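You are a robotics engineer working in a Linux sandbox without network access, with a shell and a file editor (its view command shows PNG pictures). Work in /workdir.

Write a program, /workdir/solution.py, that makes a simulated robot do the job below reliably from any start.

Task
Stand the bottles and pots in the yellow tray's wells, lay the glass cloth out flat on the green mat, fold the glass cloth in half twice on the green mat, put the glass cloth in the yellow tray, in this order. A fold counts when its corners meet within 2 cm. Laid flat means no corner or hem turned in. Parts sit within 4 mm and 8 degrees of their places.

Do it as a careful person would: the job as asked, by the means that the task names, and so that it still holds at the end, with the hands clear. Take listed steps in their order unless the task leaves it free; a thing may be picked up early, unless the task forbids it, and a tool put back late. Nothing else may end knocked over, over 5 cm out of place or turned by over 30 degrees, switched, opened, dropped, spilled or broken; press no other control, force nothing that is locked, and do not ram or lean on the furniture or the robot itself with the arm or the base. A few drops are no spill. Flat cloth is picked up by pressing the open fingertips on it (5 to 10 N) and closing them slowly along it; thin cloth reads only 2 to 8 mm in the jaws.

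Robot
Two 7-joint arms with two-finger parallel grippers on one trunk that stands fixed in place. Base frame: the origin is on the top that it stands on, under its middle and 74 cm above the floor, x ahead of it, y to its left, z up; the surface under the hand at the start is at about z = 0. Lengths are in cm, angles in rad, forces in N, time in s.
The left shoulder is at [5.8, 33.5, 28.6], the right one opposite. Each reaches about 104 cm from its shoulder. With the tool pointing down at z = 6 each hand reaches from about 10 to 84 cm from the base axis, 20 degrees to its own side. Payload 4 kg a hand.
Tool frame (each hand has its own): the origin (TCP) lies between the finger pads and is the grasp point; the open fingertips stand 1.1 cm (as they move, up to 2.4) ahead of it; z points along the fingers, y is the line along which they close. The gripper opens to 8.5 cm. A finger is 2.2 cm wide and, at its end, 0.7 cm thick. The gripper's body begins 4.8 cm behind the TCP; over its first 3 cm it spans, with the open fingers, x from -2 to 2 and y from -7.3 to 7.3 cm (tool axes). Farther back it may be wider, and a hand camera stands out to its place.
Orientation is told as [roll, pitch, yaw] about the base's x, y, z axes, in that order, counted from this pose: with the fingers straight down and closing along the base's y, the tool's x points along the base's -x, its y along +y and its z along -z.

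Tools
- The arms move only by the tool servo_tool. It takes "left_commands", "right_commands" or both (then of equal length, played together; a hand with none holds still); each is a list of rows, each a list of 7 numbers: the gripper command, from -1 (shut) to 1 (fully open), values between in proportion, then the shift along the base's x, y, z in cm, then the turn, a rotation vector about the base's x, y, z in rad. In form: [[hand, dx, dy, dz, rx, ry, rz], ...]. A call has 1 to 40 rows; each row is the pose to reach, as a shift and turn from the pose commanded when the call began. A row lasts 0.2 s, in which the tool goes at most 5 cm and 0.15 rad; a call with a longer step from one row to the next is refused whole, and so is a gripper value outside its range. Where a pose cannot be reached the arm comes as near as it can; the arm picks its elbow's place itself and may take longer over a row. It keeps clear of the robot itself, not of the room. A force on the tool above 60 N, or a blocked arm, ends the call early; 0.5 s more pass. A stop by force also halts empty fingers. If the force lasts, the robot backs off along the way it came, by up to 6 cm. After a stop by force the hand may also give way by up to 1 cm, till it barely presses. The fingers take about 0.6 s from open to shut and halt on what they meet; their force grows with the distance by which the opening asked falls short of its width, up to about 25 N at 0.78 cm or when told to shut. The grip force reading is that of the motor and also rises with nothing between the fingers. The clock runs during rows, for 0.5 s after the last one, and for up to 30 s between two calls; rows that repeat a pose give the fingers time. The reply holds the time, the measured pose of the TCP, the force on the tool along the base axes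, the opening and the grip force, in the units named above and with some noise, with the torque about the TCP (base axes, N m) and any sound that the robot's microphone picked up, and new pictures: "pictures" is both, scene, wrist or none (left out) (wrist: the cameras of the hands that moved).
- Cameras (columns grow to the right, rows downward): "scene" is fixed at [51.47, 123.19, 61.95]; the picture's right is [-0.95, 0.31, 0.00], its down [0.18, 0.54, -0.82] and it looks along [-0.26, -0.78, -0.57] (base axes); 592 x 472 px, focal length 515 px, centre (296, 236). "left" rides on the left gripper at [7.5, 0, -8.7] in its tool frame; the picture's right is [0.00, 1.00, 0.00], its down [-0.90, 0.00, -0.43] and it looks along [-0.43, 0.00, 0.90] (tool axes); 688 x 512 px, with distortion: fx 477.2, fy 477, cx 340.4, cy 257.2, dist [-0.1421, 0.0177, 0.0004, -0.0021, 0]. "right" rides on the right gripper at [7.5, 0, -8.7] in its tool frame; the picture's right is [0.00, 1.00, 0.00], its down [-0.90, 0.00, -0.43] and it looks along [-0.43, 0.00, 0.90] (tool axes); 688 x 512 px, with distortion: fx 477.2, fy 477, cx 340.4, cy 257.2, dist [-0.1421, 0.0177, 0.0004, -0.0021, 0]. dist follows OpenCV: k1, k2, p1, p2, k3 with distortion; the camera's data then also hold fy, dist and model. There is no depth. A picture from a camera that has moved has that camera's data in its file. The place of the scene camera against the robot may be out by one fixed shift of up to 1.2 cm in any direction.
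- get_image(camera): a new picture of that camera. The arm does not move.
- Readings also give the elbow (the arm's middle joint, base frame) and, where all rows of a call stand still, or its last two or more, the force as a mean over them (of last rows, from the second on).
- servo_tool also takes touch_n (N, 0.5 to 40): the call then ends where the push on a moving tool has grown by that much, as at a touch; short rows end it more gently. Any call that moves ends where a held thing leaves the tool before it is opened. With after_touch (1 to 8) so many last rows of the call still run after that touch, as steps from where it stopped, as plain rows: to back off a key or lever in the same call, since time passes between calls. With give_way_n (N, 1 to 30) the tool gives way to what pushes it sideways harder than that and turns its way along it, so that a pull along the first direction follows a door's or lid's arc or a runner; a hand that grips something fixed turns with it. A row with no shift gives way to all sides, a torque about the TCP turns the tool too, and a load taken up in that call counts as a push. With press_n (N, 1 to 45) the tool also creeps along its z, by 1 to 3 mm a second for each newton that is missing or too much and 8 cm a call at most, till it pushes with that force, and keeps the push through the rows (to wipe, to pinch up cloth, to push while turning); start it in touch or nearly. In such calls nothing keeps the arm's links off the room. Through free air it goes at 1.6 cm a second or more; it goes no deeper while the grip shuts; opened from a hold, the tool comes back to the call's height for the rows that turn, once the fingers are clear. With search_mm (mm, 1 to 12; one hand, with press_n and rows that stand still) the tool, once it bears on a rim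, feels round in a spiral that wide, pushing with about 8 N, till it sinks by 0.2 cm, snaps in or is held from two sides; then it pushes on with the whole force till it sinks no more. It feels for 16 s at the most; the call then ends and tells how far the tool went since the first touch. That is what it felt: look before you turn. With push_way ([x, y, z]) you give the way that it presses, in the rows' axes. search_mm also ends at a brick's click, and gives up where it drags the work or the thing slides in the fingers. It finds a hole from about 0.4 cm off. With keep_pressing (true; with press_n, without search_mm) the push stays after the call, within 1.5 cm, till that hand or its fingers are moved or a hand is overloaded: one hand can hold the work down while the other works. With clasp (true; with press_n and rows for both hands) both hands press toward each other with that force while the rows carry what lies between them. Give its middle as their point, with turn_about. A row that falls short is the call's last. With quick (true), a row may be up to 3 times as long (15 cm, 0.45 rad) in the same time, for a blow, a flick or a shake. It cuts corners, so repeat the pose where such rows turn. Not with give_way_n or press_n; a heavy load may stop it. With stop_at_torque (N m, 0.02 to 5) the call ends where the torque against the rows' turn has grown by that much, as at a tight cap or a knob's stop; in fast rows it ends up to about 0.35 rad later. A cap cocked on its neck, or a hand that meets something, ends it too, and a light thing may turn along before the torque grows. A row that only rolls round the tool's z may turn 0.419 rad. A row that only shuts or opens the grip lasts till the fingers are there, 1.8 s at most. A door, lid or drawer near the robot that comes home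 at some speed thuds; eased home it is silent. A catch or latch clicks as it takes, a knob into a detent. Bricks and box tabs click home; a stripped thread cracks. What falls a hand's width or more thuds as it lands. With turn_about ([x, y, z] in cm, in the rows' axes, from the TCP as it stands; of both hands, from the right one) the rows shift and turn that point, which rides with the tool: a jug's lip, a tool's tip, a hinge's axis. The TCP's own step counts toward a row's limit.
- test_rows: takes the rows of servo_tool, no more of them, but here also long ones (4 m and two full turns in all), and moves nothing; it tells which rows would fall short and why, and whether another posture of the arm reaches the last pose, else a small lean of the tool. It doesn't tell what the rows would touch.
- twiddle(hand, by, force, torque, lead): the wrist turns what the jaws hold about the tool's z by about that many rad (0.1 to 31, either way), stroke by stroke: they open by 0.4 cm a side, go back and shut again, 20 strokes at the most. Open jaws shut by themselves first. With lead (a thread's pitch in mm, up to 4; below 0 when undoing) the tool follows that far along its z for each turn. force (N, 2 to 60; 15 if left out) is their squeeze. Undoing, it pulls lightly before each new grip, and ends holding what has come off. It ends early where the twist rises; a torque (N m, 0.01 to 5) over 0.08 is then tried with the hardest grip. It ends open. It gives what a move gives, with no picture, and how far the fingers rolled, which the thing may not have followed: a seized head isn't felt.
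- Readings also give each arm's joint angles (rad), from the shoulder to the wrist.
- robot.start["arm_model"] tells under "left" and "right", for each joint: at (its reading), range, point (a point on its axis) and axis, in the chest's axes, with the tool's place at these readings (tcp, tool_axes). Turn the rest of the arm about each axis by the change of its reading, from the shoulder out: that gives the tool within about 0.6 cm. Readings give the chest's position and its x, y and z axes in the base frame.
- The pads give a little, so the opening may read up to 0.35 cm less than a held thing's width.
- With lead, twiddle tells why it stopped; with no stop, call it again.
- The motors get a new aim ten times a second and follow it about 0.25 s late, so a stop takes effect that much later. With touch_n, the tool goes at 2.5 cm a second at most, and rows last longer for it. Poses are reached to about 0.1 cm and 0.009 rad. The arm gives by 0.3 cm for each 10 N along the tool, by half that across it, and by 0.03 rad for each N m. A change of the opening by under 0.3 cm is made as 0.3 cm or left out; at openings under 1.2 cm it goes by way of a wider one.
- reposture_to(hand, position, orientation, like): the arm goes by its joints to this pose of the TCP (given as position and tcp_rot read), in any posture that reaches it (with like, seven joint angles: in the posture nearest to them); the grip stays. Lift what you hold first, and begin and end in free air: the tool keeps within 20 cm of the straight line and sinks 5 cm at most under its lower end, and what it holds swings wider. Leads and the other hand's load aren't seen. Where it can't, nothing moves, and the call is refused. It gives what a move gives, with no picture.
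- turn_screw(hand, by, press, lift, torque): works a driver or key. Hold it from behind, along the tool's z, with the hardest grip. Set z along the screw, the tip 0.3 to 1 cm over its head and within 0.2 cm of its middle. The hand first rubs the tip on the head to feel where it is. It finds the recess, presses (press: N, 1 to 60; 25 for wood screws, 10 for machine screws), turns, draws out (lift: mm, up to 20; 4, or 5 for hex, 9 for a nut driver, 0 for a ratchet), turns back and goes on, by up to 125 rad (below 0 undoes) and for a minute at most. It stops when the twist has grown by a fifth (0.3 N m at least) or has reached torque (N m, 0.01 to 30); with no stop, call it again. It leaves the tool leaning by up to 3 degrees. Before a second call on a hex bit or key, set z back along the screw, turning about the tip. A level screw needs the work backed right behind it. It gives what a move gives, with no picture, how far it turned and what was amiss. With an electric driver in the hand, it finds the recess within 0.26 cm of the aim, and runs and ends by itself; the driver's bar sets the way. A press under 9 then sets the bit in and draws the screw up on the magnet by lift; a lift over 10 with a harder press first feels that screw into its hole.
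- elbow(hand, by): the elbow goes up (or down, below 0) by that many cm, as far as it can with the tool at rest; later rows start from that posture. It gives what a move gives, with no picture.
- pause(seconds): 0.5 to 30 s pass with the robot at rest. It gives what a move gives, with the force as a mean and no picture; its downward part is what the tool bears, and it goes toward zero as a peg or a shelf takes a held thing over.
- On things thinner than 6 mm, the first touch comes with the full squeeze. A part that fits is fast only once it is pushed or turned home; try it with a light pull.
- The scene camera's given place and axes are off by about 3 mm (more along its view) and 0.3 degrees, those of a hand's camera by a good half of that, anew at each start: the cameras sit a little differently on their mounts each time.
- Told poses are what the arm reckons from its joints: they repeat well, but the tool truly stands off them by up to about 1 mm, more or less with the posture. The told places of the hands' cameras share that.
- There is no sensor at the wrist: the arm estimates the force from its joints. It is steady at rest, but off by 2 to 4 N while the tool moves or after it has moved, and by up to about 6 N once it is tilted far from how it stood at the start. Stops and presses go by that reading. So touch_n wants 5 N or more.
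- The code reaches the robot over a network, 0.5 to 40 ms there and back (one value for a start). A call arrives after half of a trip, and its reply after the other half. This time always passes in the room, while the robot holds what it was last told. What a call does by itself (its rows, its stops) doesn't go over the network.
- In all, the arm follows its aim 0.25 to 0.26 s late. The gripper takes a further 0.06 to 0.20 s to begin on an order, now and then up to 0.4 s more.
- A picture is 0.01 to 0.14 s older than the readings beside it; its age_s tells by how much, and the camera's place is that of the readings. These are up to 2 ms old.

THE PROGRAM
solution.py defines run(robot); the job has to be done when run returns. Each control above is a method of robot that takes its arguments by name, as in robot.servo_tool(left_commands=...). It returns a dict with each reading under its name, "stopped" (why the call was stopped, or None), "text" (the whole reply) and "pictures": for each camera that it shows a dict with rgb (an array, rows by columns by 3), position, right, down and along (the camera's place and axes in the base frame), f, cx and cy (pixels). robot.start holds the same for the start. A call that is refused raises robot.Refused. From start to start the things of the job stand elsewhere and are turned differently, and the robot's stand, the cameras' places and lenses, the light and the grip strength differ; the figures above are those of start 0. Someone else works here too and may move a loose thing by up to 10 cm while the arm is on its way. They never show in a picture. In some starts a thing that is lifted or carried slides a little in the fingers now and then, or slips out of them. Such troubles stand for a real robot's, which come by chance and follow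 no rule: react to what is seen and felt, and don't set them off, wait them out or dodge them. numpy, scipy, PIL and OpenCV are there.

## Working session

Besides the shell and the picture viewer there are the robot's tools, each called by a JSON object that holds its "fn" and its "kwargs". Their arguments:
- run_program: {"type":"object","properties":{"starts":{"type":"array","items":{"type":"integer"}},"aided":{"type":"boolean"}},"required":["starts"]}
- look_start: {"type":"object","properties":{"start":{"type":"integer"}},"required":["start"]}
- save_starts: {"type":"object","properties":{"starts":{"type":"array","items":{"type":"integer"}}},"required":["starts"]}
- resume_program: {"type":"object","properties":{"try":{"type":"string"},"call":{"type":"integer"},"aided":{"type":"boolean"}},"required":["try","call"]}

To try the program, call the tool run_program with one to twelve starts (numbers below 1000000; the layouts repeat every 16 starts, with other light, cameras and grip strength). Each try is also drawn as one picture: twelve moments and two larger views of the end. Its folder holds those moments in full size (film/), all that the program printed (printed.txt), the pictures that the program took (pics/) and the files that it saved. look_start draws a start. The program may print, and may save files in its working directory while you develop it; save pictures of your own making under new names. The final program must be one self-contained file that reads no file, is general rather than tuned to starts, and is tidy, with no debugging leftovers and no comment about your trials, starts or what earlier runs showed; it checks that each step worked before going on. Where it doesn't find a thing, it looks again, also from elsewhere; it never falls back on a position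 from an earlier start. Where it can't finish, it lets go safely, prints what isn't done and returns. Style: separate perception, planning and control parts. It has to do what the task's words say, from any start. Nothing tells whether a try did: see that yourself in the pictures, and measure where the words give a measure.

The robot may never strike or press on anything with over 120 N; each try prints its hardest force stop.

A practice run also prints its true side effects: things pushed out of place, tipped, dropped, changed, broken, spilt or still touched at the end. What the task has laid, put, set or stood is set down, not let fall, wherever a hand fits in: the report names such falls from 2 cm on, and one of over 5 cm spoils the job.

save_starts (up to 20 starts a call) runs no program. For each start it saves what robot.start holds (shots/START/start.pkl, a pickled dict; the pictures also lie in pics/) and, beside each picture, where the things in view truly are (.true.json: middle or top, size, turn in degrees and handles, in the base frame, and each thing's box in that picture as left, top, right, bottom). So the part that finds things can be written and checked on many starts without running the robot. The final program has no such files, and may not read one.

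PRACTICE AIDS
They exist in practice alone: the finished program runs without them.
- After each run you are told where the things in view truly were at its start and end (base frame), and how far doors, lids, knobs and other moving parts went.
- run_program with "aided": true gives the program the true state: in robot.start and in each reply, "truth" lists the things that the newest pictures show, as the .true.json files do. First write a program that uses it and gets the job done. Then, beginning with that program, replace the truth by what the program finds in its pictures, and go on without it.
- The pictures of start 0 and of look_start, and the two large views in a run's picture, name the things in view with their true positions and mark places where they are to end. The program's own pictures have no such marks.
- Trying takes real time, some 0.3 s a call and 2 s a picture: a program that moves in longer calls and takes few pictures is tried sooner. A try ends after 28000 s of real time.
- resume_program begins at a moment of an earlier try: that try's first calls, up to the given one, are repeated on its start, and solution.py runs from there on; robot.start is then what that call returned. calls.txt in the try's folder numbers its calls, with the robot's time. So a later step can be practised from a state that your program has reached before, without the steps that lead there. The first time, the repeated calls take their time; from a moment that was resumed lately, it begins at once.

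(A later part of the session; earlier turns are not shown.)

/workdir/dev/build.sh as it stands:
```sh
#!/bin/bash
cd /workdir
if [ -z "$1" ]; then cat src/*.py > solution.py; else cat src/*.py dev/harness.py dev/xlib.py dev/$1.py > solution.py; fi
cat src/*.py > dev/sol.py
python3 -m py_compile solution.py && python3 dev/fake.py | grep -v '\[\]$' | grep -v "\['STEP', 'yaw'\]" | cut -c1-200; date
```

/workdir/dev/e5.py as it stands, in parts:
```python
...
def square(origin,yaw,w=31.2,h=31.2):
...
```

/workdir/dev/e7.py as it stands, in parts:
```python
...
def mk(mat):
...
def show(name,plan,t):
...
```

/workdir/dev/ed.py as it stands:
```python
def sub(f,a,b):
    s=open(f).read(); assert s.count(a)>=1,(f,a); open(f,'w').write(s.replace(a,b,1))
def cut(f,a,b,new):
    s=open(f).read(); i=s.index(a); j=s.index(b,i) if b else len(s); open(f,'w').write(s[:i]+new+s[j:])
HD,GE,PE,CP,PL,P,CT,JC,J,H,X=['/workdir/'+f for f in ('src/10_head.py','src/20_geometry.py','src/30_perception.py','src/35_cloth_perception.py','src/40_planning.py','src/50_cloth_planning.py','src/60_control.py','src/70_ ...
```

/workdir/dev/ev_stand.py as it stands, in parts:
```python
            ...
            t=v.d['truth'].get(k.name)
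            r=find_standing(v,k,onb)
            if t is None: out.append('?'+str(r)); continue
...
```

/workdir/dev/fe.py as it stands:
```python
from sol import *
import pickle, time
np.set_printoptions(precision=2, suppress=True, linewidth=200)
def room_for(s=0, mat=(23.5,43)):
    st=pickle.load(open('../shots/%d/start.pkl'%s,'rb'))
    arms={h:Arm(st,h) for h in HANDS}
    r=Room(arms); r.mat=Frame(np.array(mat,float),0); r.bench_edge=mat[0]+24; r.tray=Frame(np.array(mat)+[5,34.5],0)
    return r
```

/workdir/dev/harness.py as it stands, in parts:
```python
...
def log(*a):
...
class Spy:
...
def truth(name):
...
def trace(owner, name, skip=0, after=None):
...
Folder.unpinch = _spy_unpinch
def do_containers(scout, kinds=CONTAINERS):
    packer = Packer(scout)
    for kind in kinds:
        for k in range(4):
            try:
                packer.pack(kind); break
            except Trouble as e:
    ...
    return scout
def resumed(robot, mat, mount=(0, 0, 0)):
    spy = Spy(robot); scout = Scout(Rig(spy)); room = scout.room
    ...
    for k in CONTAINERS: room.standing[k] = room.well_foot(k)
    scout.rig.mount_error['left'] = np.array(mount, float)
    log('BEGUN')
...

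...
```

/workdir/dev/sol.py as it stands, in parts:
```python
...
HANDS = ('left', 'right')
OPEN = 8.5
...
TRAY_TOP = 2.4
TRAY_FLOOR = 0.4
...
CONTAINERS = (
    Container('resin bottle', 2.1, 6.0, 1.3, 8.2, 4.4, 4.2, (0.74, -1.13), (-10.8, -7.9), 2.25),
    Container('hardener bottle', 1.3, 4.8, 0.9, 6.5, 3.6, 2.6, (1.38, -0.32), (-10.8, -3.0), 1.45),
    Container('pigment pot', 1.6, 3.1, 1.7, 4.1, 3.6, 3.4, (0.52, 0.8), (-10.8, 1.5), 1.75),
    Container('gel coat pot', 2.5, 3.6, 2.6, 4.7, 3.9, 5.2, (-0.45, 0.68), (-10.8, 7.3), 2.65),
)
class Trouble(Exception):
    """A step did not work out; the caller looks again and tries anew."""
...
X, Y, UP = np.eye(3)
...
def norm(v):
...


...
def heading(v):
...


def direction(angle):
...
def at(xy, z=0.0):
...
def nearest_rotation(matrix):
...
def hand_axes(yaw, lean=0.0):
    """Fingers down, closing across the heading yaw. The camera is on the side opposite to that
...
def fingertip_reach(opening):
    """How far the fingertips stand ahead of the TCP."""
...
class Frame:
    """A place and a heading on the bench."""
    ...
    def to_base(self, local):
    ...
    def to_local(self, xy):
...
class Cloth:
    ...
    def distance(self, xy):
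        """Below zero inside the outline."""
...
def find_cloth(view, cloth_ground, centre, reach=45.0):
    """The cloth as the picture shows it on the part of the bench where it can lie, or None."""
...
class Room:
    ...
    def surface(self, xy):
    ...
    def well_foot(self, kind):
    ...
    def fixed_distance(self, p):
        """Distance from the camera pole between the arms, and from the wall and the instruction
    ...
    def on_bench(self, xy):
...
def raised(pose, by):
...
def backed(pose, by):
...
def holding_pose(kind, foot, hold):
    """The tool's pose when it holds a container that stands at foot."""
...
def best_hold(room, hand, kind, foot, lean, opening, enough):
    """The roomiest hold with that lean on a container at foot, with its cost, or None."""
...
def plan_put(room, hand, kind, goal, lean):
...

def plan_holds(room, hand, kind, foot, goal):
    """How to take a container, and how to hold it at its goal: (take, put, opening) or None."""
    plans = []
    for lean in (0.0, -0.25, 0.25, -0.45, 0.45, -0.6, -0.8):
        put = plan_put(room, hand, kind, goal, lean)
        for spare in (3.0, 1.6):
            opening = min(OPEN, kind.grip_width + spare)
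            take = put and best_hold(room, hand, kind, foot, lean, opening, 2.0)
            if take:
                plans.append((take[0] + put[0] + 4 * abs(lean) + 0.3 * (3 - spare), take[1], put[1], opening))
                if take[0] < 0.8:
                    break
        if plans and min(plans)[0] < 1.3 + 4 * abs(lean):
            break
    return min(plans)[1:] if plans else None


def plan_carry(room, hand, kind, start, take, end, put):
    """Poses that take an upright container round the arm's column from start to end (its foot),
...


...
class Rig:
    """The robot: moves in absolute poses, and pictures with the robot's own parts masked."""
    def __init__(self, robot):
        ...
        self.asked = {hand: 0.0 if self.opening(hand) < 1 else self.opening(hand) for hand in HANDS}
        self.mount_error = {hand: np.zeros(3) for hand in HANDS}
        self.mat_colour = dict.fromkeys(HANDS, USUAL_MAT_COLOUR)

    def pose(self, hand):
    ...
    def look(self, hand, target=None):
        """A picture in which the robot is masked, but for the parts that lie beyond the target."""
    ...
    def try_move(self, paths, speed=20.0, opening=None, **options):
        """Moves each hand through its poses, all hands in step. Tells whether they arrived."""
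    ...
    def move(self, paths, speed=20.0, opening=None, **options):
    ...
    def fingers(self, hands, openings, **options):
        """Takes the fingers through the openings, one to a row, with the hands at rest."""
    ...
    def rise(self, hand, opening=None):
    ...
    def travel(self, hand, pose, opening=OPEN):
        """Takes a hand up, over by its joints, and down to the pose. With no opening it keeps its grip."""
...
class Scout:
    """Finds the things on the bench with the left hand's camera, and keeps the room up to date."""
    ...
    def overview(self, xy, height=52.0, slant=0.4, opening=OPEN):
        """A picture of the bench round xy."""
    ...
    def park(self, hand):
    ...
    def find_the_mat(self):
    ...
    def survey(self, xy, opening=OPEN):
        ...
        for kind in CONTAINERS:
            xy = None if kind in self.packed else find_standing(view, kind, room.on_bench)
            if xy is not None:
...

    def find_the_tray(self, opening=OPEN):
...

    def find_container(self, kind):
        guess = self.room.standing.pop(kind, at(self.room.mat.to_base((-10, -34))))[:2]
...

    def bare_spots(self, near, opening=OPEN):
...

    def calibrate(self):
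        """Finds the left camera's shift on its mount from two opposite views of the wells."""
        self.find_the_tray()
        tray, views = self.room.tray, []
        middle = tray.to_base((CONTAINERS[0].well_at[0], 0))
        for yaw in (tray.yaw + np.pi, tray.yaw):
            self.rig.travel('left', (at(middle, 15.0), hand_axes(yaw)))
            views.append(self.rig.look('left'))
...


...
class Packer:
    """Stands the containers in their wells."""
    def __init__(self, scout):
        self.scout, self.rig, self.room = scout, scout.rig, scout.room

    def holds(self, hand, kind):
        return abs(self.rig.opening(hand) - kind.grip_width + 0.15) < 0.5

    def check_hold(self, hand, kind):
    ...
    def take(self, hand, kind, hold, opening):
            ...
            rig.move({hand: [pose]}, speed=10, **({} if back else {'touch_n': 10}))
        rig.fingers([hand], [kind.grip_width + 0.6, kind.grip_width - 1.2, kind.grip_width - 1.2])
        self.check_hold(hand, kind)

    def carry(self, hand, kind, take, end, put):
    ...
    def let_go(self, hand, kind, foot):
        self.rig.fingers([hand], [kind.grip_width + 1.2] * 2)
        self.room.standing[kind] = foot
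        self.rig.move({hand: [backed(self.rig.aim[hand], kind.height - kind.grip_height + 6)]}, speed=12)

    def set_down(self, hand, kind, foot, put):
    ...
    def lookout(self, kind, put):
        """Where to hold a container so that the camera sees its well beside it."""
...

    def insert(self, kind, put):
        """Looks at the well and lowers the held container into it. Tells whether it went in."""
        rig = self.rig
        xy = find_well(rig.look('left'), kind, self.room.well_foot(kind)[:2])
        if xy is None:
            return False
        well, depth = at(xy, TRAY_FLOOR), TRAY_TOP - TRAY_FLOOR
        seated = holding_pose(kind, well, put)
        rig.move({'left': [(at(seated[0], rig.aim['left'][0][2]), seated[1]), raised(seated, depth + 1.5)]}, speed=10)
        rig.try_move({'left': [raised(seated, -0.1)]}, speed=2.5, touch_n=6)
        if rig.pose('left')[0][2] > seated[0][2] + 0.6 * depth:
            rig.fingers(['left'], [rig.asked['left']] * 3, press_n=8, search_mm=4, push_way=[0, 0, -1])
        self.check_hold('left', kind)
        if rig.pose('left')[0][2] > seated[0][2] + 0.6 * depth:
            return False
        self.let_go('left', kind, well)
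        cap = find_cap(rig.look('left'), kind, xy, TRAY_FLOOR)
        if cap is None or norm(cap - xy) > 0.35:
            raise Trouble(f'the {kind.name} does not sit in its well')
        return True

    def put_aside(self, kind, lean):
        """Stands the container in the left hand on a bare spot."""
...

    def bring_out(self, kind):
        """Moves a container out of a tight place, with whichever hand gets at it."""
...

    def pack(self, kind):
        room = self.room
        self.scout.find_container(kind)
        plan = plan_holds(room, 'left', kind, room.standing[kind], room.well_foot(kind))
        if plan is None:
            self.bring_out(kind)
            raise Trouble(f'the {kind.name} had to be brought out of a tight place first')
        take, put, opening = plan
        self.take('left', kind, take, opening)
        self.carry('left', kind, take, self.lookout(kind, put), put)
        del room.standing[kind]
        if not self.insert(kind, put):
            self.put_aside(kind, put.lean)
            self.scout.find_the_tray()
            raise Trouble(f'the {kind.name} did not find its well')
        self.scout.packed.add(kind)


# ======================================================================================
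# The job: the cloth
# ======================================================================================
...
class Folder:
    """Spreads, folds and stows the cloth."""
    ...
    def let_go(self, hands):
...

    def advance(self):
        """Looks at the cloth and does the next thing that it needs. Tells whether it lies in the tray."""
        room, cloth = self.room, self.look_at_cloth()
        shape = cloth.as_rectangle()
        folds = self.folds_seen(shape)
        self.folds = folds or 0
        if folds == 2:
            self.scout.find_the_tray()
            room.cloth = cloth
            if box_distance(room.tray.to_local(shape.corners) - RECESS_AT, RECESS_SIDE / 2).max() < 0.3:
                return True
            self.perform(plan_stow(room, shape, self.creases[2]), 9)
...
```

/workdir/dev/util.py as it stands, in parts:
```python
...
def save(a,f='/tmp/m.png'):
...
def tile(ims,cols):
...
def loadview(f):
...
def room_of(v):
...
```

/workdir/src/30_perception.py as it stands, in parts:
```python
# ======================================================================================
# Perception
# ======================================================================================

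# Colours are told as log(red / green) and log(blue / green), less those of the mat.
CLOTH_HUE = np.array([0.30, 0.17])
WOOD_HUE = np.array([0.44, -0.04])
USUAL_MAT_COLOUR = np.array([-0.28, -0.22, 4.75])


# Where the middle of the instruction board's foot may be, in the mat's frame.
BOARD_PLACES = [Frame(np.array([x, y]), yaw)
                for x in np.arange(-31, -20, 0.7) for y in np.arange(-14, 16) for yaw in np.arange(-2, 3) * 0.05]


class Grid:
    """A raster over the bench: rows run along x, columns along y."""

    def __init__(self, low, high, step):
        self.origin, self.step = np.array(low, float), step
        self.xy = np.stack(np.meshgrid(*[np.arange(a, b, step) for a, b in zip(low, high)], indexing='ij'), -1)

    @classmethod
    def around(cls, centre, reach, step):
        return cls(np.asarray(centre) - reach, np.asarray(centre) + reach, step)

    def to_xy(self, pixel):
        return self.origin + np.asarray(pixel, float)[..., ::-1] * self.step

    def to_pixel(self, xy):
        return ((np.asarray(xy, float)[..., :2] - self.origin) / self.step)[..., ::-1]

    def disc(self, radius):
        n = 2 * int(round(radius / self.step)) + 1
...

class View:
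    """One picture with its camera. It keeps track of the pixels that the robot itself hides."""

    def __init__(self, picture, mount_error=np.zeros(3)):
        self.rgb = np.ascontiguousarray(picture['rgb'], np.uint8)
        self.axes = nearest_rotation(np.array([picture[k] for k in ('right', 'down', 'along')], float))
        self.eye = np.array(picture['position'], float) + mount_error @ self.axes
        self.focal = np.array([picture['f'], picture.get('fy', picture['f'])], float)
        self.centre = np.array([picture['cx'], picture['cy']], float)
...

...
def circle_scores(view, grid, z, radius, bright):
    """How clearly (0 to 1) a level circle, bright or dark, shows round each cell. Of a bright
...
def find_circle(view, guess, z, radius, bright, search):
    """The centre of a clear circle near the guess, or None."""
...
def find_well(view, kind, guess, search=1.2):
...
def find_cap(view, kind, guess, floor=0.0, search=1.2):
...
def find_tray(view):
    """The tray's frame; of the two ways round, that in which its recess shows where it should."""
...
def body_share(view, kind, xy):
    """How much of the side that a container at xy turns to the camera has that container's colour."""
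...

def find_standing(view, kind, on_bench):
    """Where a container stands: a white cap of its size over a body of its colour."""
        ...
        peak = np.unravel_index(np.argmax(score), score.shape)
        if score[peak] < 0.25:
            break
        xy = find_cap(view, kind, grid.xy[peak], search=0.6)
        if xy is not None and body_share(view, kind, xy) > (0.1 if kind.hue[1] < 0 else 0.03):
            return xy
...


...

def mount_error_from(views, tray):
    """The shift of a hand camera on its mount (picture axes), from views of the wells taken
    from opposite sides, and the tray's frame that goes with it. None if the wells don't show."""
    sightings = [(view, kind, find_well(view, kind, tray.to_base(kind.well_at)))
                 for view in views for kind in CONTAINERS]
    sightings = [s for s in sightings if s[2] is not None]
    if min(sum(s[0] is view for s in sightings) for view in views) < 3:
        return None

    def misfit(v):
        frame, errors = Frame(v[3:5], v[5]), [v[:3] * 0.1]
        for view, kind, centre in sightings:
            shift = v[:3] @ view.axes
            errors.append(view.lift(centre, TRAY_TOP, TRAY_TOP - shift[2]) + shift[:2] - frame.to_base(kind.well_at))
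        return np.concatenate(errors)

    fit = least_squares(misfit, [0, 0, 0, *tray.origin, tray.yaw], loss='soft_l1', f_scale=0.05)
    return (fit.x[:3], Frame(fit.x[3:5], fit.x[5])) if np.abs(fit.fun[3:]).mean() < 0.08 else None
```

```bash
cd /workdir/dev; python3 - <<'EOF'
from ed import *
sub(PE,"mount_error=np.zeros(3)):","mount_error=np.zeros(6)):")
sub(PE,'''        self.axes = nearest_rotation(np.array([picture[k] for k in ('right', 'down', 'along')], float))
        self.eye = np.array(picture['position'], float) + mount_error @ self.axes
''','''        axes = nearest_rotation(np.array([picture[k] for k in ('right', 'down', 'along')], float))
        self.eye, self.axes = remounted(np.array(picture['position'], float), axes, mount_error)
''')
sub(PE,"class View:",'''def remounted(eye, axes, error):
    """A camera's place and axes after a shift and a turn on its mount, both in the picture's axes."""
    return eye + error[:3] @ axes, Rotation.from_rotvec(error[3:6]).as_matrix() @ axes


class View:''')
cut(PE,"def mount_error_from(",None,'''def mount_error_from(views, tray):
    """How a hand camera sits on its mount, from views of the wells from far and from opposite sides
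    near by, and the tray's frame that goes with it. None if the wells don't show."""
    sightings = [(view, kind, find_well(view, kind, tray.to_base(kind.well_at), 1.5))
                 for view in views for kind in CONTAINERS]
    sightings = [s for s in sightings if s[2] is not None]
    if min(sum(s[0] is view for s in sightings) for view in views) < 2:
        return None

    def misfit(v):
        frame, errors = Frame(v[6:8], v[8]), [0.1 * v[:3], 4 * v[3:6]]
        for view, kind, centre in sightings:
            eye, axes = remounted(view.eye, view.axes, v)
            sight = view.axes @ (at(centre, TRAY_TOP) - view.eye) @ axes
            seen = eye[:2] + sight[:2] * (TRAY_TOP - eye[2]) / sight[2]
            errors.append((seen - frame.to_base(kind.well_at)) * 25 / norm(sight))
        return np.concatenate(errors)

    fit = least_squares(misfit, np.r_[np.zeros(6), tray.origin, tray.yaw], loss='soft_l1', f_scale=0.05, x_scale='jac')
    return (fit.x[:6], Frame(fit.x[6:8], fit.x[8])) if np.abs(fit.fun[6:]).mean() < 0.08 else None


''')
sub(CT,"{hand: np.zeros(3) for hand in HANDS}","{hand: np.zeros(6) for hand in HANDS}")
sub(H,"np.array(mount, float)","np.r_[mount, 0, 0, 0][:6]")
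sub(JC,'''"""Finds the left camera's shift on its mount from two opposite views of the wells."""''','''"""Finds how the left camera sits on its mount, from three views of the wells."""''')
sub(JC,'''        tray, views = self.room.tray, []
        middle = tray.to_base((CONTAINERS[0].well_at[0], 0))
''','''        tray = self.room.tray
        middle = tray.to_base((CONTAINERS[0].well_at[0], 0))
        views = [self.overview(middle - [3, 0], 58, 0.28)]
''')
sub(PE,"if score[peak] < 0.25:\n            break","if score[peak] < 0.3:\n            break")
EOF
./build.sh x3; cat > ev_cal.py <<'EOF'
from util import *
from fe import *
import sys
for run in sorted(glob.glob('../runs/'+sys.argv[1])):
    vs=[loadview(run+'/v%03d.pkl'%k) for k in (2,3,4)]
    tray=find_tray(vs[0]); r=mount_error_from(vs,tray)
    print(run[-10:],[sum(find_well(v,k,tray.to_base(k.well_at),1.5) is not None for k in CONTAINERS) for v in vs], r and (r[0][:3],np.degrees(r[0][3:]),r[1]),vs[0].d['truth']['yellow tray']['centre'])
    if not r: continue
    errs={0:[],1:[]}
    for f in sorted(glob.glob(run+'/v*.pkl'))[:45]:
        v=loadview(f)
        if v.d['hand']!='left' or v.d['openings']['left']<5.5 and v.eye[2]<35: continue
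        p,ax=v.d['poses']['left']; told=vs[1].d['poses']['left'][1].T@(vs[1].eye-vs[1].d['poses']['left'][0])
        old=v.eye.copy(),v.axes.copy()
        for k in CONTAINERS:
            t=v.d['truth'].get(k.name)
            if not t or (t.get('tilt') or 0)>1: continue
            c=np.array(t['centre']); v.eye,v.axes=old; a=find_cap(v,k,c[:2],c[2]-k.height/2,1.5)
            v.eye,v.axes=remounted(p+ax@told,old[1],r[0]); b=find_cap(v,k,c[:2],c[2]-k.height/2,1.5)
            if a is not None and b is not None: errs[int(v.eye[2]>35)].append(np.r_[a-c[:2],b-c[:2]])
    for k in errs: print('   ',['near','far'][k],len(errs[k]),'old/new rms',np.sqrt(np.median(np.square(errs[k]),0)))
v=loadview('../runs/014_start1/v005.pkl'); k=CONTAINERS[3]; xy=find_standing(v,k,room_of(v).on_bench); print(xy)
if xy is not None: print(circle_scores(v,Grid.around(xy,4,0.03),k.height,k.cap_radius,True).max(), find_cloth(v,room_of(v).cloth_ground,xy).distance(xy))
EOF
python3 ev_cal.py '014_start*'
```

```text
unused: ['begin', 'scene']
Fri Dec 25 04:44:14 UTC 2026
014_start0 [4, 4, 4] (array([-0.09, -0.03,  0.06]), array([ 0.24, -0.12,  0.04]), Frame(origin=array([28.51, 77.47]), yaw=np.float64(-0.000595138764656865))) [28.5, 77.5, 1.2]
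    near 22 old/new rms [0.04 0.1  0.07 0.06]
    far 19 old/new rms [0.08 0.03 0.04 0.1 ]
014_start1 [4, 4, 4] (array([ 0.13,  0.06, -0.08]), array([ 0.4 ,  0.68, -0.24]), Frame(origin=array([28.57, 72.56]), yaw=np.float64(0.005524053250760678))) [28.5, 72.5, 1.2]
    near 19 old/new rms [0.06 0.12 0.12 0.08]
    far 18 old/new rms [0.25 0.56 0.09 0.12]
014_start3 [4, 4, 4] (array([0.02, 0.16, 0.17]), array([0.09, 0.04, 0.02]), Frame(origin=array([28.61, 77.66]), yaw=np.float64(0.00206211086625654))) [28.5, 77.5, 1.2]
    near 13 old/new rms [0.12 0.06 0.04 0.1 ]
    far 42 old/new rms [0.11 0.03 0.06 0.03]
014_start4 [4, 4, 4] (array([0.03, 0.06, 0.03]), array([ 0.04, -0.08,  0.11]), Frame(origin=array([28.71, 77.47]), yaw=np.float64(-0.004317739262826497))) [28.5, 77.5, 1.2]
    near 18 old/new rms [0.17 0.06 0.09 0.1 ]
    far 13 old/new rms [0.19 0.06 0.17 0.05]
014_start5 [4, 4, 4] (array([ 0.15,  0.28, -0.43]), array([-0.38,  0.11, -0.02]), Frame(origin=array([28.45, 72.52]), yaw=np.float64(-0.005716861570835881))) [28.5, 72.5, 1.2]
    near 20 old/new rms [0.1  0.08 0.08 0.09]
    far 22 old/new rms [0.05 0.08 0.2  0.09]
014_start6 [4, 4, 4] (array([-0.21,  0.16, -0.32]), array([0.17, 0.01, 0.14]), Frame(origin=array([28.4 , 77.58]), yaw=np.float64(0.0033207569348321048))) [28.5, 77.5, 1.2]
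    near 15 old/new rms [0.16 0.05 0.06 0.04]
    far 16 old/new rms [0.04 0.03 0.13 0.05]
014_start8 [4, 4, 4] (array([-0.05,  0.07, -0.37]), array([-0.13, -0.16,  0.08]), Frame(origin=array([28.66, 67.32]), yaw=np.float64(-0.005650248040746498))) [28.5, 67.5, 1.2]
    near 15 old/new rms [0.13 0.13 0.14 0.05]
    far 13 old/new rms [0.08 0.08 0.07 0.2 ]
014_start9 [4, 4, 4] (array([-0.04,  0.09, -0.12]), array([-0.07,  0.07,  0.03]), Frame(origin=array([28.69, 77.55]), yaw=np.float64(-0.003276151459741092))) [28.5, 77.5, 1.2]
    near 16 old/new rms [0.14 0.04 0.09 0.12]
    far 21 old/new rms [0.11 0.04 0.16 0.02]
[31.93 -1.61]
0.35629648 -3.033560238447835
```

```bash
cd /workdir; grep -h "  \. " runs/*/log.txt | sed 's/^\[[^]]*\] *//; s/\[.*//; s/row [0-9]*/row/' | cut -c1-150 | sort | uniq -c | sort -rn | head -20; grep -l "not in the hand" runs/*/log.txt; ls runs; cat runs/014_start0/printed.txt | head; ls runs/014_start0 | grep -v pkl
```

```text
     22 . servo_tool stopped in row (left hand): the force on the tool changed by as much as was asked; the comman  
      3 . servo_tool None left hand out of reach, approached as far as the arm can: row (row 2: joint 6 at its end (1 is at the shoulder); short by 0.4 cm and
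      2 . servo_tool stopped in row (left hand): the held thing left the tool; the commanded pose is now the measu stopped in row 3 (left hand): the held thin
      2 . servo_tool None left hand out of reach, approached as far as the arm can: row (row 2: joint 6 at its end (1 is at the shoulder); short by 0.5 cm and
      1 . servo_tool stopped in row (left hand): the held thing left the tool; the commanded pose is now the measu stopped in row 9 (left hand): the held thin
      1 . servo_tool stopped in row (left hand): it sank and bears again, or is held from two sides; the commanded  
      1 . servo_tool None right hand out of reach, approached as far as the arm can: row (row 5: the arm would meet the other arm; short by 0.0 cm and 0.297 r
      1 . servo_tool None right hand out of reach, approached as far as the arm can: row (row 3: the arm would meet the other arm; short by 0.0 cm and 0.209 r
      1 . servo_tool None right hand out of reach, approached as far as the arm can: row (row 3: the arm would meet the other arm; short by 0.0 cm and 0.105 r
      1 . servo_tool None left hand out of reach, approached as far as the arm can: row (row 2: joint 6 at its end (1 is at the shoulder); short by 0.7 cm and
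      1 . servo_tool None left hand out of reach, approached as far as the arm can: row (row 2: joint 6 at its end (1 is at the shoulder); short by 0.3 cm and
      1 . servo_tool None heard: thud 
002_start0
003_start0
003_start2
003_start3
003_start4
004_start0
004_start2
004_start3
005_start2
006_start15
007_start0
007_start10
007_start15
007_start4
008_start0
008_start1
008_start13
008_start2
008_start4
008_start7
009_start0
009_start1
009_start2
009_start4
009_start7
010_start0
011_start1
012_start4
013_start0
014_start0
014_start1
014_start3
014_start4
014_start5
014_start6
014_start8
014_start9
015_start5
016_start5
017_start5
018_start5
019_start5
020_start5
021_start5
022_start5
023_start5
024_start5
calls.txt
film
film.png
log.txt
pics
printed.txt
solution.py
```

```bash
cd /workdir; grep -H "left the tool\|thud" runs/*/log.txt | cut -c1-330; grep -h "insert\|  \. " runs/014_start*/log.txt | sed 's/servo_tool stopped in row//; s/(left hand): the force on the tool changed by as much as was asked; the comman//' | cut -c1-170 | grep -A1 "  \. " | head -40
```

```text
runs/010_start0/log.txt:[ 35 292/291]   . servo_tool stopped in row 9 (left hand): the held thing left the tool; the commanded pose is now the measu stopped in row 9 (left hand): the held thing left the tool; the commanded pose is now the measured one [35.56, 6.86, 31.35] [40.04, -24.99, 28.02]
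runs/010_start0/log.txt:[ 35 292/291] TROUBLE a hand did not get there (stopped in row 9 (left hand): the held thing left the tool; the commanded pose is now the measured one)
runs/014_start0/log.txt:[ 44 90/121]   . servo_tool None heard: thud [18.17, -16.16, 37.26] [39.98, -25.04, 28.01]
runs/014_start4/log.txt:[210 458/960]   . servo_tool stopped in row 3 (left hand): the held thing left the tool; the commanded pose is now the measu stopped in row 3 (left hand): the held thing left the tool; the commanded pose is now the measured one [20.61, 25.4, 6.91] [40.07, 12.33, 7.02]
runs/015_start5/log.txt:[ 24 356/352]   . servo_tool stopped in row 3 (left hand): the held thing left the tool; the commanded pose is now the measu stopped in row 3 (left hand): the held thing left the tool; the commanded pose is now the measured one [29.75, 20.81, 6.45] [39.98, -24.99, 27.93]
[ 44 90/121]   . servo_tool None heard: thud [18.17, -16.16, 37.26] [39.98, -25.04, 28.01]
[ 65 131/184] insert (resin bottle, (4.45, 0.00)) -> True (5.39, array([17.79, 69.52, 14.51]), [([17.8, 69.4, 4.5], 0)])
--
[204 388/603]   . servo_tool None right hand out of reach, approached as far as the arm can: row 3 (row 3: the arm would meet the other arm; short by 0.0 cm and 0.105 rad
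[232 452/745]   . servo_tool None right hand out of reach, approached as far as the arm can: row 3 (row 3: the arm would meet the other arm; short by 0.0 cm and 0.209 rad
[ 34 72/126]   .  2   [17.46, 65.38, 9.04] [40.0, -25.0, 27.98]
[ 35 80/143]   .  3 (left hand): it sank and bears again, or is held from two sides; the commanded  [17.68, 65.0, 8.16] [40.0, -25.0, 27.98]
[ 35 80/143] insert (resin bottle, (4.46, 0.00)) -> False (4.17, array([17.68, 65.  ,  8.16]), [([17.7, 65.2, 5.4], 17)])
[ 41 90/162]   .  3   [33.83, 30.06, 7.5] [40.0, -25.0, 27.98]
[ 69 139/237] insert (resin bottle, (4.43, 0.00)) -> True (5.42, array([17.95, 65.79, 14.47]), [([18.0, 65.8, 4.5], 0)])
--
[111 209/339]   .  8   [18.24, 75.23, 5.05] [40.0, -25.0, 27.98]
[114 212/343] insert (pigment pot, (4.43, 0.00)) -> True (4.6, array([18.26, 75.28, 10.57]), [([18.3, 75.2, 2.5], 0)])
--
[112 215/326]   .  6   [17.89, 79.5, 6.83] [39.98, -25.02, 27.99]
[116 236/373] insert (pigment pot, (4.45, -0.25)) -> True (4.59, array([17.87, 79.18, 10.32]), [([17.8, 79.3, 2.5], 0)])
[ 33 71/114]   .  6   [17.97, 69.64, 7.44] [40.0, -24.97, 28.01]
[ 37 92/159] insert (resin bottle, (4.44, 0.00)) -> True (5.4, array([17.87, 69.5 , 14.2 ]), [([18.0, 69.7, 4.5], 0)])
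--
[ 78 160/254]   .  6   [19.03, 79.36, 6.93] [40.0, -24.97, 28.01]
[ 82 180/302] insert (pigment pot, (4.39, -0.25)) -> True (4.64, array([19.02, 79.39, 10.45]), [([19.0, 79.1, 2.5], 0)])
--
[210 458/960]   .  3 (left hand): the held thing left the tool; the commanded pose is now the measu stopped in row 3 (left hand): the held thing left the tool; the comman
[218 481/1016]   . servo_tool None right hand out of reach, approached as far as the arm can: row 5 (row 5: the arm would meet the other arm; short by 0.0 cm and 0.297 ra
[ 37 76/129] insert (resin bottle, (4.45, -0.25)) -> True (5.44, array([17.7 , 65.07, 14.62]), [([17.7, 64.9, 4.5], 0)])
[ 55 105/175]   .  8   [17.63, 69.86, 5.05] [40.03, -24.98, 27.95]
[ 58 107/180] insert (hardener bottle, (4.45, 0.00)) -> True (3.84, array([17.64, 69.86, 12.94]), [([17.7, 69.8, 3.7], 0)])
[ 87 158/255]   .  8   [17.75, 74.63, 5.27] [40.03, -24.98, 27.95]
[ 90 160/259] insert (pigment pot, (4.45, -0.25)) -> True (4.61, array([17.81, 74.64, 10.83]), [([17.7, 74.4, 2.5], 0)])
--
[ 57 106/139]   .  8   [17.61, 74.54, 5.12] [39.99, -24.97, 27.97]
[ 60 108/143] insert (hardener bottle, (4.45, 0.00)) -> True (3.88, array([17.63, 74.54, 13.05]), [([17.7, 74.6, 3.7], 0)])
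--
[ 58 110/185]   .  8   [17.84, 64.11, 5.1] [40.01, -24.99, 28.02]
[ 61 112/190] insert (hardener bottle, (4.44, 0.00)) -> True (3.84, array([17.92, 64.14, 13.03]), [([17.8, 64.3, 3.7], 0)])
--
[111 197/311]   . servo_tool None left hand out of reach, approached as far as the arm can: row 2 (row 2: joint 6 at its end (1 is at the shoulder); short by 0.5 cm and 0
[116 207/325]   . servo_tool None left hand out of reach, approached as far as the arm can: row 2 (row 2: joint 6 at its end (1 is at the shoulder); short by 0.5 cm and 0
[121 215/337]   . servo_tool None left hand out of reach, approached as far as the arm can: row 2 (row 2: joint 6 at its end (1 is at the shoulder); short by 0.4 cm and 0
[126 224/349]   . servo_tool None left hand out of reach, approached as far as the arm can: row 2 (row 2: joint 6 at its end (1 is at the shoulder); short by 0.4 cm and 0
```

```bash
cd /workdir/dev; sed -n 4,14p ../runs/014_start0/log.txt | cut -c1-200; grep -B6 -A3 "left the tool" ../runs/010_start0/log.txt | cut -c1-200 | head -12; python3 - <<'EOF'
from util import *
from fe import *
ims=[]
for run in sorted(glob.glob('../runs/014_start*')):
    for f in sorted(glob.glob(run+'/v*.pkl'))[:40]:
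        d=pickle.load(open(f,'rb')); o=d['openings']['left']; p,ax=d['poses']['left']
        if d['hand']!='left' or p[2]>14 or p[1]<55: continue
        for k in CONTAINERS:
            t=d['truth'].get(k.name)
            if abs(o-k.grip_width+0.03)<0.12 and t and t['centre'][2]-k.height/2>3:
                v=loadview(f); lean=np.arcsin(norm(ax[:2,2])); ahead=fingertip_reach(k.grip_width)-1.25+0.9*np.sin(lean)
                foot=p+ahead*ax[:,2]-k.grip_height*UP; yaw=heading(ax[:2,1])-np.pi/2; F=Frame(foot[:2],yaw)
                cap=find_circle(v,foot[:2],foot[2]+k.height-0.05,k.cap_radius-0.03,True,0.8)
                tt=d['truth']['yellow tray']; tray=Frame(np.array(tt['centre'][:2]),np.radians(tt.get('turn',90)-90)); w=tray.to_base(k.well_at); wm=find_well(v,k,w)
                print(run[-6:],f[-8:-4],k.name[:5],'true in hand',F.to_local(np.array(t['centre'])),'dz %.2f'%(t['centre'][2]-k.height/2-foot[2]),t.get('tilt'),'cap seen',None if cap is None else F.to_local(cap),'well err',None if wm is None else F.axes@(wm-w))
                if run[-1]=='4': ims.append(cv2.resize(v.rgb,None,fx=.45,fy=.45))
save(tile(ims,4))
EOF
```

```text
[ 19 42/56] find_tray () -> None 
[ 19 42/60] plan_holds (left, resin bottle, [ 4.38 13.53  0.  ], [17.69 69.58  0.4 ]) -> ((2.88, -0.45), (4.45, -0.45), 7.20) 
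[ 25 52/72] take TROUBLE the resin bottle is no longer where it stood
[ 25 52/72] TROUBLE the resin bottle is no longer where it stood
[ 29 57/80] find_tray () -> None 
[ 29 57/84] plan_holds (left, resin bottle, [-4.28 13.41  0.  ], [17.69 69.58  0.4 ]) -> ((6.02, -0.25), (4.45, -0.25), 7.20) 
[ 41 83/112] take (left, resin bottle, (6.02, -0.25), 7.20) -> None (4.17, array([-4.57, 13.43,  5.54]), [([-4.4, 13.4, 4.1], 0)])
[ 43 89/120] REFUSED reposture_to it found no way there; nothing moved
[ 43 89/120] TROUBLE the left arm found no way (it found no way there; nothing moved)
[ 44 90/121]   . servo_tool None heard: thud [18.17, -16.16, 37.26] [39.98, -25.04, 28.01]
[ 47 96/130] find_tray () -> None 
[ 15 248/218] pinch (left, [23.75  9.48  0.  ], (1.47, 0.00)) -> None (0.77, array([23.73,  9.52,  2.7 ]), [-2.1, 1.0, 6.4])
[ 16 249/223] follow True
[ 22 268/265] VARIANT table
[ 27 276/272] look_at_cloth () -> cloth ('v4', 490, [array([43.49, 18.36]), array([13.23, 14.11])], (0.52, [[32.7, 21.8, 0.1], [13.2, 14.1, 0.1], [43.3, 18.5, 0.1], [49.3, 1.8, -3.8]]))
[ 33 288/283] pinch (left, [42.69 17.34  0.  ], (-3.80, 0.00)) -> None (0.07, array([42.78, 17.31,  2.52]), [-3.0, -0.5, 6.5])
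[ 34 290/286] follow True
[ 35 292/291]   . servo_tool stopped in row 9 (left hand): the held thing left the tool; the commanded pose is now the measu stopped in row 9 (left hand): the held thing left the tool; the commanded p
[ 35 292/291] TROUBLE a hand did not get there (stopped in row 9 (left hand): the held thing left the tool; the commanded pose is now the measured one)
[ 36 293/292] VARIANT edge
[ 38 295/295] look_at_cloth () -> cloth ('v5', 461, [array([19.09, 18.01])], (0.5, [[33.7, 22.0, 0.3], [18.9, 18.1, 0.1], [36.0, 18.6, 0.5], [48.3, 3.1, -4.7]]))
[ 43 307/308] pinch (left, [19.8  16.92  0.  ], (-2.57, -0.45)) -> None (0.17, array([19.77, 16.86,  2.63]), [1.0, 1.1, 6.0])
start0 v014 resin true in hand [0.05 0.03] dz -0.00 0 cap seen None well err [0.03 0.06]
start0 v024 pigme true in hand [ 0.05 -0.  ] dz 0.00 0 cap seen None well err [-0.01  0.08]
start0 v029 gel c true in hand [-0.05  0.02] dz 0.04 0 cap seen None well err [0.08 0.08]
start1 v008 resin true in hand [-0.17  0.02] dz -1.50 17 cap seen None well err [-0.3  -0.37]
start1 v014 resin true in hand [-0.07  0.01] dz -0.10 0 cap seen None well err [-0.27 -0.34]
start1 v024 pigme true in hand [ 0.05 -0.03] dz -0.05 0 cap seen None well err [-0.43 -0.06]
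start1 v029 gel c true in hand [-0.05  0.01] dz -0.08 0 cap seen None well err [-0.39  0.09]
start3 v020 harde true in hand [-0.12 -0.1 ] dz 0.09 0 cap seen None well err [-0.09  0.03]
start3 v025 pigme true in hand [-0.11 -0.1 ] dz 0.00 0 cap seen None well err [-0.23  0.07]
start4 v008 resin true in hand [-0.03 -0.03] dz -0.01 1 cap seen None well err [-0.1   0.23]
start4 v018 pigme true in hand [-0.    0.01] dz -0.09 0 cap seen None well err [-0.75  0.08]
start4 v023 gel c true in hand [-0.16 -0.01] dz -0.05 0 cap seen None well err None
start5 v008 resin true in hand [-0.1   0.03] dz -0.04 0 cap seen None well err [-0.2  -0.07]
start5 v021 pigme true in hand [-0.08 -0.05] dz -0.12 0 cap seen None well err [-0.23 -0.09]
start5 v026 gel c true in hand [ 0.12 -0.06] dz -0.09 0 cap seen None well err [-0.24 -0.03]
start6 v008 resin true in hand [ 0.01 -0.01] dz -0.05 0 cap seen None well err [-0.09 -0.11]
start6 v021 pigme true in hand [0.01 0.06] dz -0.07 1 cap seen None well err [-0.07 -0.17]
start6 v026 gel c true in hand [-0.04  0.09] dz 0.04 0 cap seen None well err [-0.1  -0.13]
start8 v008 resin true in hand [ 0.18 -0.05] dz -0.02 0 cap seen None well err [0.   0.23]
start8 v018 pigme true in hand [ 0.11 -0.04] dz 0.03 0 cap seen None well err [0.13 0.19]
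start8 v023 gel c true in hand [-0.21 -0.04] dz 0.06 0 cap seen None well err [0.16 0.18]
start9 v008 resin true in hand [-0.01 -0.02] dz 0.01 0 cap seen None well err [-0.15  0.15]
start9 v021 pigme true in hand [-0.04 -0.05] dz -0.06 0 cap seen None well err [-0.14  0.13]
start9 v029 gel c true in hand [-0.03  0.04] dz 0.04 0 cap seen None well err [-0.27  0.16]
```

View /tmp/m.png

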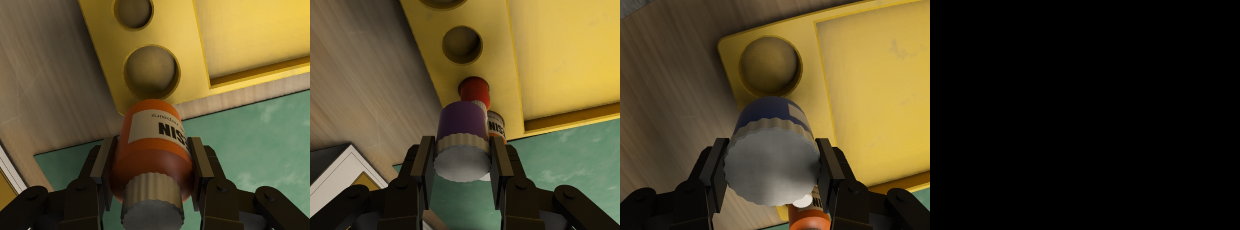

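```bash
cd /workdir/dev; nproc; python3 - <<'EOF'
from ed import *
sub(PE,"def find_standing(view, kind, on_bench):","def find_standing(view, kind, on_bench, cloth):")
sub(PE,"if xy is not None and body_share(view, kind, xy) > (0.1 if kind.hue[1] < 0 else 0.03):","if xy is not None and not (cloth and cloth.distance(xy) < -2) and body_share(view, kind, xy) > (0.1 if kind.hue[1] < 0 else 0.03):")
sub(JC,"find_standing(view, kind, room.on_bench)","find_standing(view, kind, room.on_bench, room.cloth)")
sub('ev_stand.py',"find_standing(v,k,onb)","find_standing(v,k,onb,find_cloth(v,rm.cloth_ground,v.eye[:2]-[20,0]))")
sub(JC,"(at(middle, 15.0), hand_axes(yaw))","(at(middle + 2.5 * direction(yaw), 13.0), hand_axes(yaw))")
cut(PL,"def plan_holds(","def plan_carry",'''def plan_holds(room, hand, kind, foot, goal):
    """How to take a container, and how to hold it at its goal: (take, put, opening) or None."""
    plans = []
    for lean in (0.0, -0.25, 0.25, -0.45, 0.45, -0.6, -0.8):
        put = plan_put(room, hand, kind, goal, lean)
        for spare in (3.0, 1.6):
            opening = min(OPEN, kind.grip_width + spare)
            take = put and best_hold(room, hand, kind, foot, lean, opening, 2.0)
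            if take and plan_carry(room, hand, kind, foot, take[1], goal + 4 * UP, put[1]):
                plans.append((take[0] + put[0] + 4 * abs(lean) + 0.3 * (3 - spare), take[1], put[1], opening))
                if take[0] < 0.8:
                    break
        if plans and min(plans)[0] < 1.3 + 4 * abs(lean):
            break
    return min(plans)[1:] if plans else None


''')
sub(JC,'''        self.scout, self.rig, self.room = scout, scout.rig, scout.room

    def holds(''','''        self.scout, self.rig, self.room = scout, scout.rig, scout.room
        self.taken = None   # the hand, the container and the hold, from the grip until it is let go

    def holds(''')
sub(JC,'''kind.grip_width - 1.2, kind.grip_width - 1.2])
''','''kind.grip_width - 1.2, kind.grip_width - 1.2])
        self.taken = hand, kind, hold
''')
sub(JC,'''        self.room.standing[kind] = foot
        self.rig.move({hand: [backed(''','''        self.room.standing[kind], self.taken = foot, None
        self.rig.move({hand: [backed(''')
cut(JC,"    def put_aside(","    def bring_out",'''    def put_aside(self, hand, kind, hold):
        """Stands a held container on a bare spot, or else on what is right under it."""
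        rig = self.rig
        try:
            rig.rise(hand)
            for spot in self.scout.bare_spots(self.room.mat.to_base((10, 8 if hand == 'left' else -25)), None)[:12]:
                put = plan_put(self.room, hand, kind, spot, hold.lean)
                if put is not None:
                    rig.travel(hand, raised(holding_pose(kind, spot, put[1]), 3), None)
                    return self.set_down(hand, kind, spot, put[1])
        except Trouble as trouble:
            print(trouble)
        position, axes = rig.aim[hand]
        rig.try_move({hand: [(at(position, kind.grip_height), axes)]}, speed=4, touch_n=5)
        self.let_go(hand, kind, at(position))

    def recover(self):
        """Leaves both hands empty and lifted."""
        taken, self.taken = self.taken, None
        if taken and self.holds(*taken[:2]):
            self.put_aside(*taken)
        elif taken:
            self.rig.fingers(taken[:1], [taken[1].grip_width + 1.2] * 2)
        for hand in HANDS:
            if self.rig.aim[hand][0][2] < 12:
                self.rig.try_move({hand: [backed(self.rig.aim[hand], 6)]}, speed=10)
            self.rig.rise(hand)

''')
cut(JC,"    def pack(self, kind):",None,'''    def pack(self, kind):
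        """Does the next thing that a container needs. Tells whether it stands in its well."""
        room = self.room
        if self.tray_in_doubt:
            self.scout.find_the_tray()
        self.scout.find_container(kind)
        plan = plan_holds(room, 'left', kind, room.standing[kind], room.well_foot(kind))
        if plan is None:
            self.bring_out(kind)
            return False
        take, put, opening = plan
        self.take('left', kind, take, opening)
        self.carry('left', kind, take, self.lookout(kind, put), put)
        del room.standing[kind]
        self.insert(kind, put)
        self.scout.packed.add(kind)
        return True


''')
cut(JC,"    def insert(self","    def put_aside",'''    def insert(self, kind, put):
        """Looks at the well and lowers the held container into it; feels for it if it meets the rim."""
        rig, self.tray_in_doubt = self.rig, True
        expected = self.room.well_foot(kind)[:2]
        xy = find_well(rig.look('left'), kind, expected)
        if xy is None:
            raise Trouble(f'the well of the {kind.name} is no longer where it was')
        well, depth = at(xy, TRAY_FLOOR), TRAY_TOP - TRAY_FLOOR
        seated = holding_pose(kind, well, put)
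        rig.move({'left': [(at(seated[0], rig.aim['left'][0][2]), seated[1]), raised(seated, depth + 1.5)]}, speed=10)
        rig.try_move({'left': [raised(seated, -0.1)]}, speed=2.5, touch_n=6)
        on_rim = rig.pose('left')[0][2] > seated[0][2] + 0.6 * depth
        if on_rim:
            rig.fingers(['left'], [rig.asked['left']] * 3, press_n=8, search_mm=4, push_way=[0, 0, -1])
        self.check_hold('left', kind)
        if rig.pose('left')[0][2] > seated[0][2] + 0.6 * depth:
            raise Trouble(f'the {kind.name} did not find its well')
        self.let_go('left', kind, well)
        self.tray_in_doubt = on_rim or norm(xy - expected) > 0.4

''')
sub(JC,"        self.taken = None   #","        self.tray_in_doubt = False\n        self.taken = None   #")
sub(JC,'''    def find_container(self, kind):''','''    def check_wells(self):
        """Looks down into the tray, and takes over which containers stand in their wells."""
        self.find_the_tray()
        tray = self.room.tray
        view = self.overview(tray.to_base((CONTAINERS[0].well_at[0], 0)), 36, 0.2)
        caps = {kind: find_cap(view, kind, self.room.well_foot(kind)[:2], TRAY_FLOOR) for kind in CONTAINERS}
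        self.packed = {kind for kind, xy in caps.items() if xy is not None and norm(xy - self.room.well_foot(kind)[:2]) < 0.7}

    def find_container(self, kind):''')
sub(JC,'''    def calibrate(self):''','''    def look_round(self):
        self.park('right')
        self.find_the_mat()
        self.calibrate()
        return True

    def calibrate(self):''')
sub(JC,'''    def pack(self, kind):''','''    def advance(self):
        """Works on the next container that is not in its well. Tells whether all are seen to be in."""
        if len(self.scout.packed) == len(CONTAINERS):
            self.scout.check_wells()
            return len(self.scout.packed) == len(CONTAINERS)
        kind = min((kind for kind in CONTAINERS if kind not in self.scout.packed), key=self.attempts.get)
        self.attempts[kind] += 1
        self.pack(kind)
        return False

    def pack(self, kind):''')
sub(JC,"        self.tray_in_doubt = False\n","        self.attempts = dict.fromkeys(CONTAINERS, 0)\n        self.tray_in_doubt = False\n")
sub(JC,'''"""Does the next thing that a container needs. Tells whether it stands in its well."""''','''"""Stands a container in its well, or first brings it out of a place where that cannot be done."""''')
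sub(JC,'''            self.bring_out(kind)
            return False
''','''            return self.bring_out(kind)
''')
sub(JC,'''        self.scout.packed.add(kind)
        return True
''','''        self.scout.packed.add(kind)
''')
open('/workdir/src/90_run.py','w').write('''

# ======================================================================================
# The job as a whole
# ======================================================================================

def persist(step, recover, tries):
    """Repeats a step till it tells that it is done."""
    for _ in range(tries):
        try:
            if step():
                return True
        except Trouble as trouble:
            print(f'{trouble}; looking again')
            try:
                recover()
            except Trouble as trouble:
                print(trouble)
    return False


def run(robot):
    scout = Scout(Rig(robot))
    packer, folder = Packer(scout), Folder(scout)
    stages = [('finding the mat and the tray', scout.look_round, 4),
              ('standing the bottles and pots in their wells', packer.advance, 24),
              ('spreading, folding and stowing the cloth', folder.advance, 40)]
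    for done, (_, step, tries) in enumerate(stages):
        if not persist(step, packer.recover, tries):
            print('not done:', '; '.join(stage[0] for stage in stages[done:]))
            return
    print('done')
''')
cut(H,"def do_containers","def resumed",'''_persist = persist
def print(*a): log('TROUBLE' if 'done' not in str(a[0]) else 'NOTE', *a)
def persist(step, recover, tries):
    if step.__qualname__.startswith('Folder'): log('BEGUN'); tries = CLOTH_TRIES
    return _persist(step, recover, tries)
CLOTH_TRIES = 40
_run = run
def run(robot):
    try: _run(Spy(robot))
    except Exception: log(_tb.format_exc())
trace(Scout, 'check_wells', 1, lambda a, r: (len(a[0].packed), [(truth(k.name).get('centre'), truth(k.name).get('tilt')) for k in CONTAINERS]))
''')
open('t_full.py','w').write("CLOTH_TRIES = 10\n")
EOF
./build.sh t_full; cat > e8.py <<'EOF'
from e7 import *
from multiprocessing import Pool
def one(a):
    mat,ki,x,y=a; r=mk(mat); r.standing={}; k=CONTAINERS[ki]; foot=at((x,y),r.surface(np.array([x,y])))
    if r.fixed_distance(foot)<k.radius+0.3 or not r.on_bench(foot[:2]) or min(norm(foot[:2]-a.base) for a in r.arms.values())<4.8+k.radius: return ' '
    r.standing[k]=foot
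    if plan_holds(r,'left',k,foot,r.well_foot(k)): return '.'
    for hand in HANDS[::-1]:
        for spot in ([(28,mat[1]-18),(31,mat[1]-12)] if y<mat[1] else [(28,mat[1]+12)]):
            if norm(np.array(spot)-r.arms[hand].base)<68 and plan_holds(r,hand,k,foot,at(spot,.3)): return hand[0]
    return 'X'
if __name__=='__main__':
  with Pool(8) as p:
    for mat,ki,ys in (((23.5,43),0,range(0,30,3)),((23.5,43),2,range(0,30,3)),((23.5,43),3,range(52,92,4)),((23.5,33),0,range(-6,30,3))):
        print(mat,CONTAINERS[ki].name,list(ys))
        for x in range(-7,18,3): print('%3d'%x,' '.join(p.map(one,[(mat,ki,x,y) for y in ys])))
EOF
time OMP_NUM_THREADS=1 timeout 570 python3 e8.py
```

```text
2
unused: ['do_cloth', 'scene']
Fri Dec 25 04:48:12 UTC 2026
(23.5, 43) resin bottle [0, 3, 6, 9, 12, 15, 18, 21, 24, 27]
 -7       r . . .      
 -4       r r . .      
 -1       r . . .      
  2       r . . . . . X
  5       . . . . . .  
  8 . . . . . . . . .  
 11 . . . . . . . . . .
 14 . . . . . . . . . .
 17 . . . . . . . . . .
(23.5, 43) pigment pot [0, 3, 6, 9, 12, 15, 18, 21, 24, 27]
 -7       r . . . X    
 -4       r r . . .    
 -1       r . . . .    
  2       . . . . . . X
  5     . . . . . . .  
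  8 . . . . . . . . .  
 11 . . . . . . . . . .
 14 . . . . . . . . . .
 17 . . . . . . . . . .
(23.5, 43) gel coat pot [52, 56, 60, 64, 68, 72, 76, 80, 84, 88]
 -7           . . . . .
 -4           . . . . .
 -1           . . . . .
  2 . . . . . . . . . .
  5 . . . . . . . . . .
  8 . . . . . . . . . .
 11 . . . . . . . . . .
 14 . . . . . . . . . .
 17 . . . .            
(23.5, 33) resin bottle [-6, -3, 0, 3, 6, 9, 12, 15, 18, 21, 24, 27]
 -7           X            
 -4           X            
 -1           r            
  2           r . . . . . X
  5           . . . . . .  
  8 . . . . . . . . . . .  
 11 . . . . . . . . . . . .
 14 . . . . . . . . . . . .
 17 . . . . . . . . . . . .
real	2m30.033s
user	4m18.441s
sys	0m0.577s
```

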